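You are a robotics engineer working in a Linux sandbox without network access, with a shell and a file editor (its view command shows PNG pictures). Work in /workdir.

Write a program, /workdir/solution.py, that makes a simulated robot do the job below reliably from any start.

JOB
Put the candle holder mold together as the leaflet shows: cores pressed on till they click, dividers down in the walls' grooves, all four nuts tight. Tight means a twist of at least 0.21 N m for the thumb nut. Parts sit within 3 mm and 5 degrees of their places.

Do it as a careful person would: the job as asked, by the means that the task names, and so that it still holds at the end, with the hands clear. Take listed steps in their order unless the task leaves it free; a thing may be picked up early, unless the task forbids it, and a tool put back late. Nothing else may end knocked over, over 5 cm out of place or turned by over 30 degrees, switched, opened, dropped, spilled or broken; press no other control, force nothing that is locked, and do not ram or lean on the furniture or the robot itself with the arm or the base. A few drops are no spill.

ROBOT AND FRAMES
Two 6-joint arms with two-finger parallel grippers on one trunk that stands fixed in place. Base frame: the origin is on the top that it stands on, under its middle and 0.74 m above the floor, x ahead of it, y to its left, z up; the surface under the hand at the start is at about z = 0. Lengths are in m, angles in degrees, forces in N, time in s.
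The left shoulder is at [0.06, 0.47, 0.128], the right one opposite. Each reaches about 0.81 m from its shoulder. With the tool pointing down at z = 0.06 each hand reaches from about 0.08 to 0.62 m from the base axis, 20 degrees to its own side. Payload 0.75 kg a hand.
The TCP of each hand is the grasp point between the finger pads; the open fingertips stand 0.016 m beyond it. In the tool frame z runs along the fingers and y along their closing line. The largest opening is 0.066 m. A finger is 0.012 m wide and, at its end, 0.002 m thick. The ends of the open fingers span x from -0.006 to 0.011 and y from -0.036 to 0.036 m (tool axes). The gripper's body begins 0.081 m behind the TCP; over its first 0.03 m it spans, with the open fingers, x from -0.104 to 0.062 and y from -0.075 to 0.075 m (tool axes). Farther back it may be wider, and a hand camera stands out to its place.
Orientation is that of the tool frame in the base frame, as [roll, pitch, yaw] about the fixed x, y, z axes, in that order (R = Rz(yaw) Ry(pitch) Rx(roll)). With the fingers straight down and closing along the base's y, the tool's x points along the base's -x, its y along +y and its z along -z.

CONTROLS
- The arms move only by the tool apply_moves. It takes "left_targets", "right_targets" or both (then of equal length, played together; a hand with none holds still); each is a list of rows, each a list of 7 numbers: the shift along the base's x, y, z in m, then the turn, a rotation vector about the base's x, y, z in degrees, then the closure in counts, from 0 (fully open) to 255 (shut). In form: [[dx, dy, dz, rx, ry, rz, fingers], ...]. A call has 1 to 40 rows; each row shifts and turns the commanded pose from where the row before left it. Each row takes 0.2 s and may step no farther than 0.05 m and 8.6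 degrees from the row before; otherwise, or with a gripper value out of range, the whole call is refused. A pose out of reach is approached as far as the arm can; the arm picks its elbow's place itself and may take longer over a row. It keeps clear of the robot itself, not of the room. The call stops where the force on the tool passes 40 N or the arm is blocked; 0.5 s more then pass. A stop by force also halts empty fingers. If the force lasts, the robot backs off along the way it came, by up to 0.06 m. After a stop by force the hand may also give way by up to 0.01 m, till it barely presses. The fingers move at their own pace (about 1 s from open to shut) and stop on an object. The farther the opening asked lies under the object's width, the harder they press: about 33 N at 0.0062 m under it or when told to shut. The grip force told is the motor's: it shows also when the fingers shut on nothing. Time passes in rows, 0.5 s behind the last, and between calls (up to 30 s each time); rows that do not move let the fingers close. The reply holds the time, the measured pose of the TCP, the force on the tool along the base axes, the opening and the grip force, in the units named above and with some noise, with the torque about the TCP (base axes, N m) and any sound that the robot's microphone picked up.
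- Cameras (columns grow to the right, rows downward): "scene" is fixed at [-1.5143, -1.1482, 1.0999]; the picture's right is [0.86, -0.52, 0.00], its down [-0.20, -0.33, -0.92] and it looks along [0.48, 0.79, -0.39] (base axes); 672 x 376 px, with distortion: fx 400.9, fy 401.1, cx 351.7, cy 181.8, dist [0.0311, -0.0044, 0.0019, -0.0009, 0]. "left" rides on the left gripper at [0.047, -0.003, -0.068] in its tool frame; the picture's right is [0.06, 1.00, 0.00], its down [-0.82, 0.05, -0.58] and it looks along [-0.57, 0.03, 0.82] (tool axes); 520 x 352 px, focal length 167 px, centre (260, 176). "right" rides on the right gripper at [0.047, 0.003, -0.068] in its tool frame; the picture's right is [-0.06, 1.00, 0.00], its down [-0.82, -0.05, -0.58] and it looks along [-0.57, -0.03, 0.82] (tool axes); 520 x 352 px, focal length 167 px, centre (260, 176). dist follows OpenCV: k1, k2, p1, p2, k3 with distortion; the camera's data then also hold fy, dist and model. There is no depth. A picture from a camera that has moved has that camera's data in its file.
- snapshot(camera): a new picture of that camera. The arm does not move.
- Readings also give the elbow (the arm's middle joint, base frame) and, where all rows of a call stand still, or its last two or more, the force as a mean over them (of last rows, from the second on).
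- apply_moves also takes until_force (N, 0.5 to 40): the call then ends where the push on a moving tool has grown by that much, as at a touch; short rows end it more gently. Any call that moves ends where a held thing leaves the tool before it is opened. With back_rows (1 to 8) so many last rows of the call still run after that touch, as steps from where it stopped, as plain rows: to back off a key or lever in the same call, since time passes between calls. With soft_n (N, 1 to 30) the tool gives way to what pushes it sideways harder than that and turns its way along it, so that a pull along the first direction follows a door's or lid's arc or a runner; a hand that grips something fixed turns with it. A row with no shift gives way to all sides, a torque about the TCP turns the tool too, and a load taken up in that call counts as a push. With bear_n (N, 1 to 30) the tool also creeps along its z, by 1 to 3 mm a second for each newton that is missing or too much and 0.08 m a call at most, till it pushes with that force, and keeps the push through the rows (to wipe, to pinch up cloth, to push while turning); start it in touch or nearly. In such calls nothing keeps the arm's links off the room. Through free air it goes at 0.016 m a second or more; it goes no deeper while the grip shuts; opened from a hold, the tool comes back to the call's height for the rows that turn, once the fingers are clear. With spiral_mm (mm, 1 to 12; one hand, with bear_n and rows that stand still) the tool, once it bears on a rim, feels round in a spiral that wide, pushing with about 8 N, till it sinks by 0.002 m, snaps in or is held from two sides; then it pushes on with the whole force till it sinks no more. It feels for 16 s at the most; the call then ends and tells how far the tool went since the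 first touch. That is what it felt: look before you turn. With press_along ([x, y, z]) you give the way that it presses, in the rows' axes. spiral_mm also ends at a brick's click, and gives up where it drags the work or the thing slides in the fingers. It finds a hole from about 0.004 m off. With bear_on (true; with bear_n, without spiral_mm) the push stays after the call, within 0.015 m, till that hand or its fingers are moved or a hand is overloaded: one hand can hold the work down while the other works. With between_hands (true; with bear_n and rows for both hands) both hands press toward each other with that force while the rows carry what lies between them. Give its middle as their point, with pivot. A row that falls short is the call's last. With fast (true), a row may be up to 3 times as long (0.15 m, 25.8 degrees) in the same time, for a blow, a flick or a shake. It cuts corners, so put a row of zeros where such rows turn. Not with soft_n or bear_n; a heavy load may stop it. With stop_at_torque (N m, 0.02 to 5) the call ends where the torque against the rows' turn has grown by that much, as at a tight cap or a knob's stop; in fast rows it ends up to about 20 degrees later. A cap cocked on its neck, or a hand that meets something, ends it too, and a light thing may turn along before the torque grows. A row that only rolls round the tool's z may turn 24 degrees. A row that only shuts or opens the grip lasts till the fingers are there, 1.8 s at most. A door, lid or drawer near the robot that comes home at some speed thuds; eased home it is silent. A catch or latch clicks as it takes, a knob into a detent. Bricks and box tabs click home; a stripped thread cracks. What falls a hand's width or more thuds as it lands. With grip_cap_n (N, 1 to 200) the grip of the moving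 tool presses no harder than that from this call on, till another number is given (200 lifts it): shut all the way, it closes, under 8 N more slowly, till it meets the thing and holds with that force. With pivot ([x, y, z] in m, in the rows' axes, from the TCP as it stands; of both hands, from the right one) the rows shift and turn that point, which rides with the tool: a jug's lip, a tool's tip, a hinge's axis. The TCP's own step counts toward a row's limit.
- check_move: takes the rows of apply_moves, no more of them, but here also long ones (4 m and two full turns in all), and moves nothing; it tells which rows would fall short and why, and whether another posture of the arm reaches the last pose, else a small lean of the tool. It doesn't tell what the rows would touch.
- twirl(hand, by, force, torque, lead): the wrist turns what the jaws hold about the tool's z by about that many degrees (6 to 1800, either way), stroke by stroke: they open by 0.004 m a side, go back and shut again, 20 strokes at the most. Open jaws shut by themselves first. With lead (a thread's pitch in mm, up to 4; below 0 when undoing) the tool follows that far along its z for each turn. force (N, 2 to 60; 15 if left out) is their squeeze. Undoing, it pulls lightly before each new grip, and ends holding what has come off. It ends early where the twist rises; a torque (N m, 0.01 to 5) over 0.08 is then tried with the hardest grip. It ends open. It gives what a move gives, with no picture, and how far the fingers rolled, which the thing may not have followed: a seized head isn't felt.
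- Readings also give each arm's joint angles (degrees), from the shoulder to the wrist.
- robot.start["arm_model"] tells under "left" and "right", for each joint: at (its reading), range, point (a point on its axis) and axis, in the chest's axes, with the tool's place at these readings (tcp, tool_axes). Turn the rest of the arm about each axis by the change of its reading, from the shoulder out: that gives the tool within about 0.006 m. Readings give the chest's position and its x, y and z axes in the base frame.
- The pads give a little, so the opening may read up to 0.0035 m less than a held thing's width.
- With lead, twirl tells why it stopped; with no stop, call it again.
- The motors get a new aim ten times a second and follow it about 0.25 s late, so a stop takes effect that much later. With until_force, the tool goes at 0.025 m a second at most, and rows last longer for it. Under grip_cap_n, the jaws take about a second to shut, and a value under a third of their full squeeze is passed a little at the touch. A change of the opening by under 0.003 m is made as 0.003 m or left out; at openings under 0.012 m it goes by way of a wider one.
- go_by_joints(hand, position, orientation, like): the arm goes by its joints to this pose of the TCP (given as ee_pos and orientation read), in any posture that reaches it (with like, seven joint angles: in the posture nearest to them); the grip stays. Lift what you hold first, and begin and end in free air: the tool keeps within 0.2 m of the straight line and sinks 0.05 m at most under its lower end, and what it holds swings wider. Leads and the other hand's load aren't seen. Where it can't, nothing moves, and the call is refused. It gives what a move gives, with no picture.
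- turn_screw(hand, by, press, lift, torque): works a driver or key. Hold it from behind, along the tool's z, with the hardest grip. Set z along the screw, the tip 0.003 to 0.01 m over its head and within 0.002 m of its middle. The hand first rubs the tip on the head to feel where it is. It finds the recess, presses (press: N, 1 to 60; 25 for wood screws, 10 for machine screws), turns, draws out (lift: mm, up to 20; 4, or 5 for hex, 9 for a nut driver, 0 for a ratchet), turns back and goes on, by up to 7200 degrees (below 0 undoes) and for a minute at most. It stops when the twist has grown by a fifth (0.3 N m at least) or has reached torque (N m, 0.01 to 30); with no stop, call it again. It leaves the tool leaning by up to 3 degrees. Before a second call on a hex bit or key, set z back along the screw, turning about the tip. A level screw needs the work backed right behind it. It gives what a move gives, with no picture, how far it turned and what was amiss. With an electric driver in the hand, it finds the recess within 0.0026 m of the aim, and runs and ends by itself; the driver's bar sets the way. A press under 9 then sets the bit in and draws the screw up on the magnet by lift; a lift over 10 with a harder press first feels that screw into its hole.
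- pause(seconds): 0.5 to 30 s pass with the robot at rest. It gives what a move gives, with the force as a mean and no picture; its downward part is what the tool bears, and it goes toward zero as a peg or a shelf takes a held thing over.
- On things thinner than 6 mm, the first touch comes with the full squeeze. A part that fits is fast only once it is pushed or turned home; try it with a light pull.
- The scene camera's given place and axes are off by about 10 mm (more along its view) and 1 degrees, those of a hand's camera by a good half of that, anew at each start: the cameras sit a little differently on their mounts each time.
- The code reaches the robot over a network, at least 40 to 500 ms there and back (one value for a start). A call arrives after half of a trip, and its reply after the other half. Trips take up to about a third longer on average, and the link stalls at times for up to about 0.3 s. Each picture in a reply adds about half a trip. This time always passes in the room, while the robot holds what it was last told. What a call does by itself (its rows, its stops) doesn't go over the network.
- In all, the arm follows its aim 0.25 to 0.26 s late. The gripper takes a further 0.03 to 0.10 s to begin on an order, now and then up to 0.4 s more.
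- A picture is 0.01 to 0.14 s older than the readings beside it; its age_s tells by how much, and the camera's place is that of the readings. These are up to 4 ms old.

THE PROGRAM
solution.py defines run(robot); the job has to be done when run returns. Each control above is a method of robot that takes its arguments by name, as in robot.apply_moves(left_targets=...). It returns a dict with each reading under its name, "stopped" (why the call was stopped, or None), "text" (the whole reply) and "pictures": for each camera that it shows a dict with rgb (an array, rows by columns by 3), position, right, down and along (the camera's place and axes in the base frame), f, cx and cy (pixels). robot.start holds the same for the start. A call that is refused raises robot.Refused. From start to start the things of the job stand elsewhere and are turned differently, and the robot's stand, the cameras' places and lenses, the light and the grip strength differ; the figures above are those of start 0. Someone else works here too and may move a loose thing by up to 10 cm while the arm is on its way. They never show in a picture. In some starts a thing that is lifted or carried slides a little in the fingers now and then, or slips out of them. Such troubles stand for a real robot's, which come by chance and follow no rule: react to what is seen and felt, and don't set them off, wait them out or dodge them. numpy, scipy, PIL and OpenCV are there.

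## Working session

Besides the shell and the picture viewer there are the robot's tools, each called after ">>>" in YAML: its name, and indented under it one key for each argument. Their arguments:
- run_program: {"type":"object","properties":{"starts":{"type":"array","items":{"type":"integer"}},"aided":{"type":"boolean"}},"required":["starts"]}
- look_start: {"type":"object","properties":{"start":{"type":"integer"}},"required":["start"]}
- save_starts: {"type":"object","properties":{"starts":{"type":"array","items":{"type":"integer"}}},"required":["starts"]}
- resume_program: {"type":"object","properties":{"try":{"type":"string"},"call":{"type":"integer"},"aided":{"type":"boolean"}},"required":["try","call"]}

Start 0 reads:
time_s: 0.0
left_ee_pos: [0.394, 0.4699, 0.2022]
left_orientation: [179.9, -1.1, 179.8]
left_force: [0.2, -0.8, 0.2]
left_ft_torque: [0.01, -0.03, 0.0]
left_gripper_width: 0.0659
left_grasp_force: 0.1
left_joint angles: [0.1, -3.8, 0.0, 99.5, -0.1, 85.5, -0.1]
left_elbow: [0.099, 0.4701, 0.4311]
right_ee_pos: [0.3257, -0.3795, 0.3165]
right_orientation: [-179.7, -1.1, -179.9]
right_force: [0.0, -0.6, 0.8]
right_ft_torque: [0.01, 0.01, 0.0]
right_gripper_width: 0.0659
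right_grasp_force: 0.1
right_joint angles: [18.7, -12.0, 0.0, 86.1, 0.1, 107.1, 18.6]
right_elbow: [0.0558, -0.4709, 0.434]
chest position: [0.0, 0.0001, 0.1278]
chest axes: [[1.0, 0.0, 0.0], [0.0, 1.0, 0.0], [0.0, 0.0, 1.0]]
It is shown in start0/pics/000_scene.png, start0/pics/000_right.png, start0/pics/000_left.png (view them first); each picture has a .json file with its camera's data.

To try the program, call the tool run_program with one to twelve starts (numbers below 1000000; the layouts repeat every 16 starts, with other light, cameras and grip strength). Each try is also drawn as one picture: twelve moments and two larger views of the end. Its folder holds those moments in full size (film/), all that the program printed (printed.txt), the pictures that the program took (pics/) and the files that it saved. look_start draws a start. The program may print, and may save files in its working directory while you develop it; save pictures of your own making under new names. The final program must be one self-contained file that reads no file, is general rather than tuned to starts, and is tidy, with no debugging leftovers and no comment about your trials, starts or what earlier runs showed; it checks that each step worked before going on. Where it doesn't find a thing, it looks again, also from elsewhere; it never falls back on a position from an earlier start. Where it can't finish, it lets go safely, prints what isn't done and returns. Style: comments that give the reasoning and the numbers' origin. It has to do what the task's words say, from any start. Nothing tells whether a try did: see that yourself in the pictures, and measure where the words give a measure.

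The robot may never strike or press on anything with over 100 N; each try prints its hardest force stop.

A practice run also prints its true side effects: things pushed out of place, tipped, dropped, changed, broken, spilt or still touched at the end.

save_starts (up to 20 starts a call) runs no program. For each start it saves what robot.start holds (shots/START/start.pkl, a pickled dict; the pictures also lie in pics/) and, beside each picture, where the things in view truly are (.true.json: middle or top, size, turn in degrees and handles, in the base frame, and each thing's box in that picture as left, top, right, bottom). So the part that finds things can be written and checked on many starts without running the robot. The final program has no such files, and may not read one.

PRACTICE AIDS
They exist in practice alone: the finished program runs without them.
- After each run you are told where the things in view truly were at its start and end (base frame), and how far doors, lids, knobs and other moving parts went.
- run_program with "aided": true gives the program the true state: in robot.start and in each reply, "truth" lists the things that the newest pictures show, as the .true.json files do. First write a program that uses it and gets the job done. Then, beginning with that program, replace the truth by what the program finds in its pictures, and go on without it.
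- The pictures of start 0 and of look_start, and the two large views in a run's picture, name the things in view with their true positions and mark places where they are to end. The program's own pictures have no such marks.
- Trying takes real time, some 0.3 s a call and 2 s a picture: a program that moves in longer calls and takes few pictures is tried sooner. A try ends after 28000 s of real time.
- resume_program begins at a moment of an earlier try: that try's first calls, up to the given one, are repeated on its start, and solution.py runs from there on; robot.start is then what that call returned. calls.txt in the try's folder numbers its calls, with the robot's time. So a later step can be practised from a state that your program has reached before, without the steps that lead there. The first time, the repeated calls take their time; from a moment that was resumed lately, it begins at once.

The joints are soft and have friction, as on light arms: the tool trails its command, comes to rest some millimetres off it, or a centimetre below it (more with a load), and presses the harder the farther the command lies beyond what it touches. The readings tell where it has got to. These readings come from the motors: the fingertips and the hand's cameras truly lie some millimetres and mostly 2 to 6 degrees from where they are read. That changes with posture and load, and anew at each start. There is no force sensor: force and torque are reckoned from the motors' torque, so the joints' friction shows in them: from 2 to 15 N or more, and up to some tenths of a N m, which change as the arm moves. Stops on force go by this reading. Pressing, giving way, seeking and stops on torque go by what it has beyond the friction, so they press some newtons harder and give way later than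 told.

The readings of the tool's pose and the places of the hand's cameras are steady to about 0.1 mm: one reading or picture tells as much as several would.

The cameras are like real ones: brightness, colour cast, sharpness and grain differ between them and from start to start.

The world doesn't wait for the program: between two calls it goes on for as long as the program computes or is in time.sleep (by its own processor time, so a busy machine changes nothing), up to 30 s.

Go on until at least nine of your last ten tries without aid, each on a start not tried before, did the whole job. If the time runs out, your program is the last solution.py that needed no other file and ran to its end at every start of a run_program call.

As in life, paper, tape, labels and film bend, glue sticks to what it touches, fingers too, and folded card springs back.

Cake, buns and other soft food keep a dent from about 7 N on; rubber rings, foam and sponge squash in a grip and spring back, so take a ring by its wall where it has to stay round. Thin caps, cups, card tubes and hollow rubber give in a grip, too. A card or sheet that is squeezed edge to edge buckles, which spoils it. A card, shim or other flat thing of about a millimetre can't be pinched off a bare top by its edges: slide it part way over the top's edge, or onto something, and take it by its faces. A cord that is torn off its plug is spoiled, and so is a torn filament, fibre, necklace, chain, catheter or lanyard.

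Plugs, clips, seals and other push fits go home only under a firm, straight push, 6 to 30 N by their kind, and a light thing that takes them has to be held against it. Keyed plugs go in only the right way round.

```bash
cd /workdir; ls -laR . | head -50; cat start0/pics/*.json; nproc; free -g; python3 -V; pip list 2>/dev/null
```

```text
.:
total 16
drwxr-xr-x  4 agent agent 4096 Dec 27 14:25 .
drwxr-xr-x 22 root  root  4096 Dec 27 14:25 ..
drwxr-xr-x  2 agent agent 4096 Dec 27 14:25 pics
drwxr-xr-x  3 agent agent 4096 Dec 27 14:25 start0

./pics:
total 8
drwxr-xr-x 2 agent agent 4096 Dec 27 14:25 .
drwxr-xr-x 4 agent agent 4096 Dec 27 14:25 ..

./start0:
total 12
drwxr-xr-x 3 agent agent 4096 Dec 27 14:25 .
drwxr-xr-x 4 agent agent 4096 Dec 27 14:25 ..
drwxr-xr-x 2 agent agent 4096 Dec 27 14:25 pics

./start0/pics:
total 1024
drwxr-xr-x 2 agent agent   4096 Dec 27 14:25 .
drwxr-xr-x 3 agent agent   4096 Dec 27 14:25 ..
-rw-r--r-- 1 agent agent    196 Jan  1  1970 000_left.json
-rw-r--r-- 1 agent agent 267049 Jan  1  1970 000_left.png
-rw-r--r-- 1 agent agent    201 Jan  1  1970 000_right.json
-rw-r--r-- 1 agent agent 300067 Jan  1  1970 000_right.png
-rw-r--r-- 1 agent agent    276 Jan  1  1970 000_scene.json
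-rw-r--r-- 1 agent agent 450798 Jan  1  1970 000_scene.png
{"position": [0.349, 0.4674, 0.2716], "right": [-0.0564, 0.9984, 0.0027], "down": [0.8276, 0.0452, 0.5595], "along": [0.5585, 0.0338, -0.8288], "f": 166.9, "cx": 260.0, "cy": 176.0, "age_s": 0.05}{"position": [0.2807, -0.3769, 0.3858], "right": [0.0576, 0.9983, -0.0063], "down": [0.8277, -0.0442, 0.5594], "along": [0.5582, -0.0375, -0.8288], "f": 166.9, "cx": 260.0, "cy": 176.0, "age_s": 0.027}{"position": [-1.5143, -1.1482, 1.0999], "right": [0.8554, -0.518, 0.0], "down": [-0.2005, -0.331, -0.9221], "along": [0.4777, 0.7887, -0.387], "f": 400.9, "cx": 351.7, "cy": 181.8, "fy": 401.1, "dist": [0.0311, -0.0044, 0.0019, -0.0009, 0], "model": "radial", "age_s": 0.116}2
               total        used        free      shared  buff/cache   available
Mem:               3           0           3           0           0           3
Swap:              0           0           0
Python 3.13.15
```

View /workdir/start0/pics/000_scene.png

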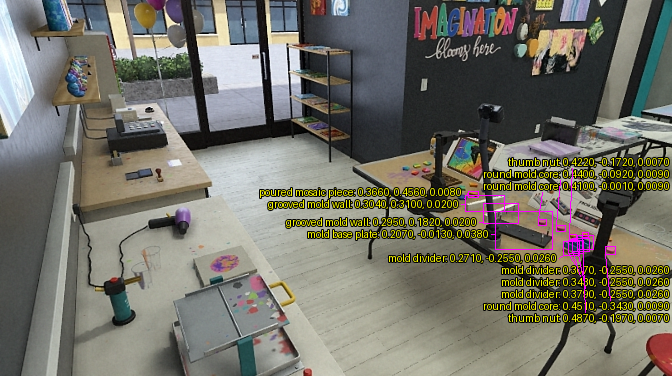

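View /workdir/start0/pics/000_right.png

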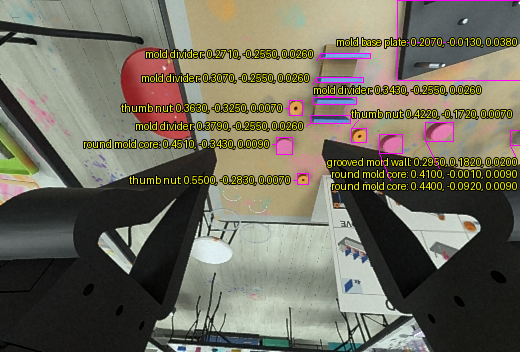

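View /workdir/start0/pics/000_left.png

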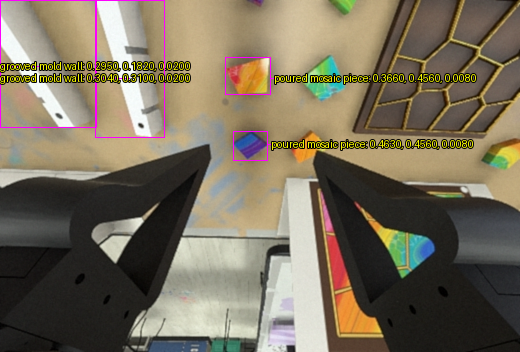

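>>> save_starts:
  starts: [0,1,2,3,4,5,6,7,8,9,10,11,12,13,14,15]

```text
shots/0: start.pkl, pics/000_scene.true.json, pics/000_right.true.json, pics/000_left.true.json
shots/1: start.pkl, pics/000_scene.true.json, pics/000_right.true.json, pics/000_left.true.json
shots/2: start.pkl, pics/000_scene.true.json, pics/000_right.true.json, pics/000_left.true.json
shots/3: start.pkl, pics/000_scene.true.json, pics/000_right.true.json, pics/000_left.true.json
shots/4: start.pkl, pics/000_scene.true.json, pics/000_right.true.json, pics/000_left.true.json
shots/5: start.pkl, pics/000_scene.true.json, pics/000_right.true.json, pics/000_left.true.json
shots/6: start.pkl, pics/000_scene.true.json, pics/000_right.true.json, pics/000_left.true.json
shots/7: start.pkl, pics/000_scene.true.json, pics/000_right.true.json, pics/000_left.true.json
shots/8: start.pkl, pics/000_scene.true.json, pics/000_right.true.json, pics/000_left.true.json
shots/9: start.pkl, pics/000_scene.true.json, pics/000_right.true.json, pics/000_left.true.json
shots/10: start.pkl, pics/000_scene.true.json, pics/000_right.true.json, pics/000_left.true.json
shots/11: start.pkl, pics/000_scene.true.json, pics/000_right.true.json, pics/000_left.true.json
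shots/12: start.pkl, pics/000_scene.true.json, pics/000_right.true.json, pics/000_left.true.json
shots/13: start.pkl, pics/000_scene.true.json, pics/000_right.true.json, pics/000_left.true.json
shots/14: start.pkl, pics/000_scene.true.json, pics/000_right.true.json, pics/000_left.true.json
shots/15: start.pkl, pics/000_scene.true.json, pics/000_right.true.json, pics/000_left.true.json
```

>>> look_start:
  start: 1

```text
time_s: 0.0
left_ee_pos: [0.3948, 0.4704, 0.202]
left_orientation: [179.9, -1.1, 179.6]
left_force: [0.3, -0.1, 0.5]
left_ft_torque: [0.02, 0.03, 0.0]
left_gripper_width: 0.0661
left_grasp_force: 0.1
left_joint angles: [0.0, -3.7, 0.0, 99.4, -0.1, 85.4, -0.4]
left_elbow: [0.1, 0.4701, 0.4308]
right_ee_pos: [0.2515, -0.3354, 0.3377]
right_orientation: [-179.4, -0.8, 180.0]
right_force: [-0.7, 1.4, 0.3]
right_ft_torque: [0.02, -0.02, 0.01]
right_gripper_width: 0.0661
right_grasp_force: 0.0
right_joint angles: [35.1, -19.3, 0.0, 88.5, 0.0, 111.8, 35.1]
right_elbow: [0.0247, -0.495, 0.4308]
chest position: [0.0002, -0.0001, 0.1281]
chest axes: [[1.0, 0.0, 0.0], [0.0, 1.0, 0.0], [0.0, 0.0, 1.0]]
pictures: runs/002_start1/pics/000_scene.png, runs/002_start1/pics/000_right.png, runs/002_start1/pics/000_left.png
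```

```bash
cd /workdir; ls -R shots/0 runs; for c in scene right left; do echo $c; cat shots/0/pics/000_$c.true.json; echo; done; python3 -c "
import pickle
d=pickle.load(open('shots/0/start.pkl','rb'))
for k,v in d.items():
    if k=='pictures':
        for c,p in v.items(): print(c,{a:(b if a!='rgb' else b.shape) for a,b in p.items()})
    else: print(k,repr(v))
"; python3 -c "
import numpy, scipy, cv2, PIL; print(numpy.__version__, scipy.__version__, cv2.__version__, PIL.__version__)
import matplotlib"
```

```text
runs:
002_start1

runs/002_start1:
pics

runs/002_start1/pics:
000_left.json
000_left.png
000_right.json
000_right.png
000_scene.json
000_scene.png

shots/0:
pics
start.pkl

shots/0/pics:
000_left.json
000_left.png
000_left.true.json
000_right.json
000_right.png
000_right.true.json
000_scene.json
000_scene.png
000_scene.true.json
scene
{"time_s": 0.0, "things": [{"name": "mold base plate", "centre": [0.207, -0.013, 0.038], "size": [0.29, 0.124, 0.075], "yaw": 108.0, "tilt": 0, "foot_top_z": [0.0, 0.075], "box": [495, 211, 552, 249]}, {"name": "grooved mold wall", "centre": [0.295, 0.182, 0.02], "size": [0.28, 0.022, 0.04], "yaw": -177.0, "tilt": 0, "foot_top_z": [0.0, 0.04], "box": [483, 203, 518, 223]}, {"name": "grooved mold wall", "centre": [0.304, 0.31, 0.02], "size": [0.28, 0.022, 0.04], "yaw": -5.0, "tilt": 0, "foot_top_z": [0.0, 0.04], "box": [465, 195, 504, 211]}, {"name": "mold divider", "centre": [0.271, -0.255, 0.026], "size": [0.071, 0.006, 0.04], "yaw": -90.0, "tilt": 0, "foot_top_z": [0.006, 0.046], "box": [563, 241, 579, 255]}, {"name": "mold divider", "centre": [0.307, -0.255, 0.026], "size": [0.071, 0.006, 0.04], "yaw": -90.0, "tilt": 0, "foot_top_z": [0.006, 0.046], "box": [568, 240, 583, 253]}, {"name": "mold divider", "centre": [0.343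, -0.255, 0.026], "size": [0.071, 0.006, 0.04], "yaw": -90.0, "tilt": 0, "foot_top_z": [0.006, 0.046], "box": [572, 238, 589, 251]}, {"name": "mold divider", "centre": [0.379, -0.255, 0.026], "size": [0.071, 0.006, 0.04], "yaw": -90.0, "tilt": 0, "foot_top_z": [0.006, 0.046], "box": [577, 235, 593, 249]}, {"name": "round mold core", "centre": [0.41, -0.001, 0.009], "size": [0.04, 0.04, 0.018], "yaw": -30.0, "tilt": 0, "foot_top_z": [0.0, 0.018], "box": [538, 219, 546, 225]}, {"name": "round mold core", "centre": [0.44, -0.092, 0.009], "size": [0.04, 0.04, 0.018], "yaw": -66.0, "tilt": 0, "foot_top_z": [0.0, 0.018], "box": [556, 225, 565, 231]}, {"name": "round mold core", "centre": [0.451, -0.343, 0.009], "size": [0.04, 0.04, 0.018], "yaw": 169.0, "tilt": 0, "foot_top_z": [0.0, 0.018], "box": [605, 246, 615, 254]}, {"name": "thumb nut", "centre": [0.422, -0.172, 0.007], "size": [0.029, 0.029, 0.014], "yaw": -160.0, "tilt": 0, "foot_top_z": [0.0, 0.014], "box": [569, 234, 576, 239]}, {"name": "thumb nut", "centre": [0.55, -0.283, 0.007], "size": [0.029, 0.029, 0.014], "yaw": 177.0, "tilt": 0, "foot_top_z": [0.0, 0.014]}, {"name": "thumb nut", "centre": [0.487, -0.197, 0.007], "size": [0.029, 0.029, 0.014], "yaw": 72.0, "tilt": 0, "foot_top_z": [0.0, 0.014], "box": [582, 232, 588, 237]}, {"name": "thumb nut", "centre": [0.363, -0.325, 0.007], "size": [0.029, 0.029, 0.014], "yaw": 110.0, "tilt": 0, "foot_top_z": [0.0, 0.014]}, {"name": "poured mosaic piece", "centre": [0.366, 0.456, 0.008], "size": [0.06, 0.04, 0.016], "yaw": -75.0, "tilt": 0, "foot_top_z": [0.0, 0.016], "box": [468, 191, 478, 197]}, {"name": "poured mosaic piece", "centre": [0.463, 0.456, 0.008], "size": [0.038, 0.045, 0.016], "yaw": -140.0, "tilt": 0, "foot_top_z": [0.0, 0.016]}]}
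right
{"time_s": 0.0, "things": [{"name": "mold base plate", "centre": [0.207, -0.013, 0.038], "size": [0.29, 0.124, 0.075], "yaw": 108.0, "tilt": 0, "foot_top_z": [0.0, 0.075], "box": [397, 0, 520, 80]}, {"name": "grooved mold wall", "centre": [0.295, 0.182, 0.02], "size": [0.28, 0.022, 0.04], "yaw": -177.0, "tilt": 0, "foot_top_z": [0.0, 0.04], "box": [510, 130, 520, 145]}, {"name": "grooved mold wall", "centre": [0.304, 0.31, 0.02], "size": [0.28, 0.022, 0.04], "yaw": -5.0, "tilt": 0, "foot_top_z": [0.0, 0.04]}, {"name": "mold divider", "centre": [0.271, -0.255, 0.026], "size": [0.071, 0.006, 0.04], "yaw": -90.0, "tilt": 0, "foot_top_z": [0.006, 0.046], "box": [320, 53, 370, 58]}, {"name": "mold divider", "centre": [0.307, -0.255, 0.026], "size": [0.071, 0.006, 0.04], "yaw": -90.0, "tilt": 0, "foot_top_z": [0.006, 0.046], "box": [316, 77, 363, 82]}, {"name": "mold divider", "centre": [0.343, -0.255, 0.026], "size": [0.071, 0.006, 0.04], "yaw": -90.0, "tilt": 0, "foot_top_z": [0.006, 0.046], "box": [313, 97, 356, 104]}, {"name": "mold divider", "centre": [0.379, -0.255, 0.026], "size": [0.071, 0.006, 0.04], "yaw": -90.0, "tilt": 0, "foot_top_z": [0.006, 0.046], "box": [310, 115, 350, 123]}, {"name": "round mold core", "centre": [0.41, -0.001, 0.009], "size": [0.04, 0.04, 0.018], "yaw": -30.0, "tilt": 0, "foot_top_z": [0.0, 0.018], "box": [425, 122, 453, 141]}, {"name": "round mold core", "centre": [0.44, -0.092, 0.009], "size": [0.04, 0.04, 0.018], "yaw": -66.0, "tilt": 0, "foot_top_z": [0.0, 0.018], "box": [379, 134, 402, 153]}, {"name": "round mold core", "centre": [0.451, -0.343, 0.009], "size": [0.04, 0.04, 0.018], "yaw": 169.0, "tilt": 0, "foot_top_z": [0.0, 0.018], "box": [276, 137, 292, 154]}, {"name": "thumb nut", "centre": [0.422, -0.172, 0.007], "size": [0.029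, 0.029, 0.014], "yaw": -160.0, "tilt": 0, "foot_top_z": [0.0, 0.014], "box": [351, 128, 366, 142]}, {"name": "thumb nut", "centre": [0.55, -0.283, 0.007], "size": [0.029, 0.029, 0.014], "yaw": 177.0, "tilt": 0, "foot_top_z": [0.0, 0.014], "box": [297, 173, 308, 184]}, {"name": "thumb nut", "centre": [0.487, -0.197, 0.007], "size": [0.029, 0.029, 0.014], "yaw": 72.0, "tilt": 0, "foot_top_z": [0.0, 0.014]}, {"name": "thumb nut", "centre": [0.363, -0.325, 0.007], "size": [0.029, 0.029, 0.014], "yaw": 110.0, "tilt": 0, "foot_top_z": [0.0, 0.014], "box": [289, 100, 302, 115]}, {"name": "poured mosaic piece", "centre": [0.366, 0.456, 0.008], "size": [0.06, 0.04, 0.016], "yaw": -75.0, "tilt": 0, "foot_top_z": [0.0, 0.016]}, {"name": "poured mosaic piece", "centre": [0.463, 0.456, 0.008], "size": [0.038, 0.045, 0.016], "yaw": -140.0, "tilt": 0, "foot_top_z": [0.0, 0.016]}]}
left
{"time_s": 0.0, "things": [{"name": "mold base plate", "centre": [0.207, -0.013, 0.038], "size": [0.29, 0.124, 0.075], "yaw": 108.0, "tilt": 0, "foot_top_z": [0.0, 0.075]}, {"name": "grooved mold wall", "centre": [0.295, 0.182, 0.02], "size": [0.28, 0.022, 0.04], "yaw": -177.0, "tilt": 0, "foot_top_z": [0.0, 0.04], "box": [0, 0, 96, 127]}, {"name": "grooved mold wall", "centre": [0.304, 0.31, 0.02], "size": [0.28, 0.022, 0.04], "yaw": -5.0, "tilt": 0, "foot_top_z": [0.0, 0.04], "box": [95, 0, 164, 137]}, {"name": "mold divider", "centre": [0.271, -0.255, 0.026], "size": [0.071, 0.006, 0.04], "yaw": -90.0, "tilt": 0, "foot_top_z": [0.006, 0.046]}, {"name": "mold divider", "centre": [0.307, -0.255, 0.026], "size": [0.071, 0.006, 0.04], "yaw": -90.0, "tilt": 0, "foot_top_z": [0.006, 0.046]}, {"name": "mold divider", "centre": [0.343, -0.255, 0.026], "size": [0.071, 0.006, 0.04], "yaw": -90.0, "tilt": 0, "foot_top_z":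 [0.006, 0.046]}, {"name": "mold divider", "centre": [0.379, -0.255, 0.026], "size": [0.071, 0.006, 0.04], "yaw": -90.0, "tilt": 0, "foot_top_z": [0.006, 0.046]}, {"name": "round mold core", "centre": [0.41, -0.001, 0.009], "size": [0.04, 0.04, 0.018], "yaw": -30.0, "tilt": 0, "foot_top_z": [0.0, 0.018]}, {"name": "round mold core", "centre": [0.44, -0.092, 0.009], "size": [0.04, 0.04, 0.018], "yaw": -66.0, "tilt": 0, "foot_top_z": [0.0, 0.018]}, {"name": "round mold core", "centre": [0.451, -0.343, 0.009], "size": [0.04, 0.04, 0.018], "yaw": 169.0, "tilt": 0, "foot_top_z": [0.0, 0.018]}, {"name": "thumb nut", "centre": [0.422, -0.172, 0.007], "size": [0.029, 0.029, 0.014], "yaw": -160.0, "tilt": 0, "foot_top_z": [0.0, 0.014]}, {"name": "thumb nut", "centre": [0.55, -0.283, 0.007], "size": [0.029, 0.029, 0.014], "yaw": 177.0, "tilt": 0, "foot_top_z": [0.0, 0.014]}, {"name": "thumb nut", "centre": [0.487, -0.197, 0.007], "size": [0.029, 0.029, 0.014], "yaw": 72.0, "tilt": 0, "foot_top_z": [0.0, 0.014]}, {"name": "thumb nut", "centre": [0.363, -0.325, 0.007], "size": [0.029, 0.029, 0.014], "yaw": 110.0, "tilt": 0, "foot_top_z": [0.0, 0.014]}, {"name": "poured mosaic piece", "centre": [0.366, 0.456, 0.008], "size": [0.06, 0.04, 0.016], "yaw": -75.0, "tilt": 0, "foot_top_z": [0.0, 0.016], "box": [225, 57, 270, 94]}, {"name": "poured mosaic piece", "centre": [0.463, 0.456, 0.008], "size": [0.038, 0.045, 0.016], "yaw": -140.0, "tilt": 0, "foot_top_z": [0.0, 0.016], "box": [233, 131, 267, 160]}]}
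stopped None
text 'time_s: 0.0\nleft_ee_pos: [0.394, 0.4699, 0.2022]\nleft_orientation: [179.9, -1.1, 179.8]\nleft_force: [0.2, -0.8, 0.2]\nleft_ft_torque: [0.01, -0.03, 0.0]\nleft_gripper_width: 0.0659\nleft_grasp_force: 0.1\nleft_joint angles: [0.1, -3.8, 0.0, 99.5, -0.1, 85.5, -0.1]\nleft_elbow: [0.099, 0.4701, 0.4311]\nright_ee_pos: [0.3257, -0.3795, 0.3165]\nright_orientation: [-179.7, -1.1, -179.9]\nright_force: [0.0, -0.6, 0.8]\nright_ft_torque: [0.01, 0.01, 0.0]\nright_gripper_width: 0.0659\nright_grasp_force: 0.1\nright_joint angles: [18.7, -12.0, 0.0, 86.1, 0.1, 107.1, 18.6]\nright_elbow: [0.0558, -0.4709, 0.434]\nchest position: [0.0, 0.0001, 0.1278]\nchest axes: [[1.0, 0.0, 0.0], [0.0, 1.0, 0.0], [0.0, 0.0, 1.0]]'
time_s 0.0
left_ee_pos [0.394, 0.4699, 0.2022]
left_orientation [179.9, -1.1, 179.8]
left_force [0.2, -0.8, 0.2]
left_ft_torque [0.01, -0.03, 0.0]
left_gripper_width 0.0659
left_grasp_force 0.1
left_joint angles [0.1, -3.8, 0.0, 99.5, -0.1, 85.5, -0.1]
left_elbow [0.099, 0.4701, 0.4311]
right_ee_pos [0.3257, -0.3795, 0.3165]
right_orientation [-179.7, -1.1, -179.9]
right_force [0.0, -0.6, 0.8]
right_ft_torque [0.01, 0.01, 0.0]
right_gripper_width 0.0659
right_grasp_force 0.1
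right_joint angles [18.7, -12.0, 0.0, 86.1, 0.1, 107.1, 18.6]
right_elbow [0.0558, -0.4709, 0.434]
chest position [0.0, 0.0001, 0.1278]
chest axes [[1.0, 0.0, 0.0], [0.0, 1.0, 0.0], [0.0, 0.0, 1.0]]
scene {'position': array([-1.5143, -1.1482,  1.0999]), 'right': array([ 0.8554, -0.518 ,  0.    ]), 'down': array([-0.2005, -0.331 , -0.9221]), 'along': array([ 0.4777,  0.7887, -0.387 ]), 'f': 400.9, 'cx': 351.7, 'cy': 181.8, 'fy': 401.1, 'dist': array([ 0.0311, -0.0044,  0.0019, -0.0009,  0.    ]), 'model': 'radial', 'age_s': 0.116, 'rgb': (376, 672, 3)}
right {'position': array([ 0.2807, -0.3769,  0.3858]), 'right': array([ 0.0576,  0.9983, -0.0063]), 'down': array([ 0.8277, -0.0442,  0.5594]), 'along': array([ 0.5582, -0.0375, -0.8288]), 'f': 166.9, 'cx': 260.0, 'cy': 176.0, 'age_s': 0.027, 'rgb': (352, 520, 3)}
left {'position': array([0.349 , 0.4674, 0.2716]), 'right': array([-0.0564,  0.9984,  0.0027]), 'down': array([0.8276, 0.0452, 0.5595]), 'along': array([ 0.5585,  0.0338, -0.8288]), 'f': 166.9, 'cx': 260.0, 'cy': 176.0, 'age_s': 0.05, 'rgb': (352, 520, 3)}
arm_model {'left': {'at': [0.11, -3.83, 0.0, 99.48, -0.14, 85.45, -0.15], 'range': [[-175.0, 175.0], [-104.0, 70.0], [0.0, 0.0], [2.0, 178.0], [-175.0, 175.0], [-105.0, 126.0], [-175.0, 175.0]], 'point': [[0.06, 0.47, -0.048], [0.06, 0.47, 0.0], [0.06, 0.47, 0.0], [0.0994, 0.4699, 0.3033], [0.2984, 0.4695, 0.2837], [0.3979, 0.4693, 0.2738], [0.3959, 0.4696, 0.1691]], 'axis': [[0.0, 0.0, -1.0], [0.0019, 1.0, 0.0], [0.0, 0.0, 0.0], [0.0019, 1.0, 0.0], [-0.9951, 0.0019, 0.0984], [0.0022, 1.0, 0.0025], [0.0192, -0.0025, 0.9998]], 'slides': [False, False, False, False, False, False, False], 'tcp': [0.3942, 0.4699, 0.0741], 'tool_axes': [[-0.9998, 0.0039, 0.0184], [0.0039, 1.0, 0.0025], [-0.0184, 0.0025, -0.9998]]}, 'right':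 {'at': [18.75, -11.96, 0.0, 86.06, 0.11, 107.05, 18.65], 'range': [[-175.0, 175.0], [-104.0, 70.0], [0.0, 0.0], [2.0, 178.0], [-175.0, 175.0], [-105.0, 126.0], [-175.0, 175.0]], 'point': [[0.06, -0.47, -0.048], [0.06, -0.47, 0.0], [0.06, -0.47, 0.0], [0.0563, -0.4713, 0.3059], [0.2384, -0.4094, 0.3607], [0.3295, -0.3785, 0.3881], [0.3274, -0.379, 0.2834]], 'axis': [[0.0, 0.0, 1.0], [-0.3214, 0.9469, 0.0], [0.0, 0.0, 0.0], [-0.3214, 0.9469, 0.0], [0.9107, 0.3091, 0.2741], [-0.322, 0.9468, 0.0019], [-0.0195, -0.0046, -0.9998]], 'slides': [False, False, False, False, False, False, False], 'tcp': [0.3256, -0.3795, 0.1884], 'tool_axes': [[-0.9998, -0.0015, 0.0188], [-0.0016, 1.0, -0.0046], [-0.0187, -0.0046, -0.9998]]}}
2.3.5 1.16.1 4.12.0 12.3.0Traceback (most recent call last):
  File "<string>", line 3, in <module>
    import matplotlib
ModuleNotFoundError: No module named 'matplotlib'
```

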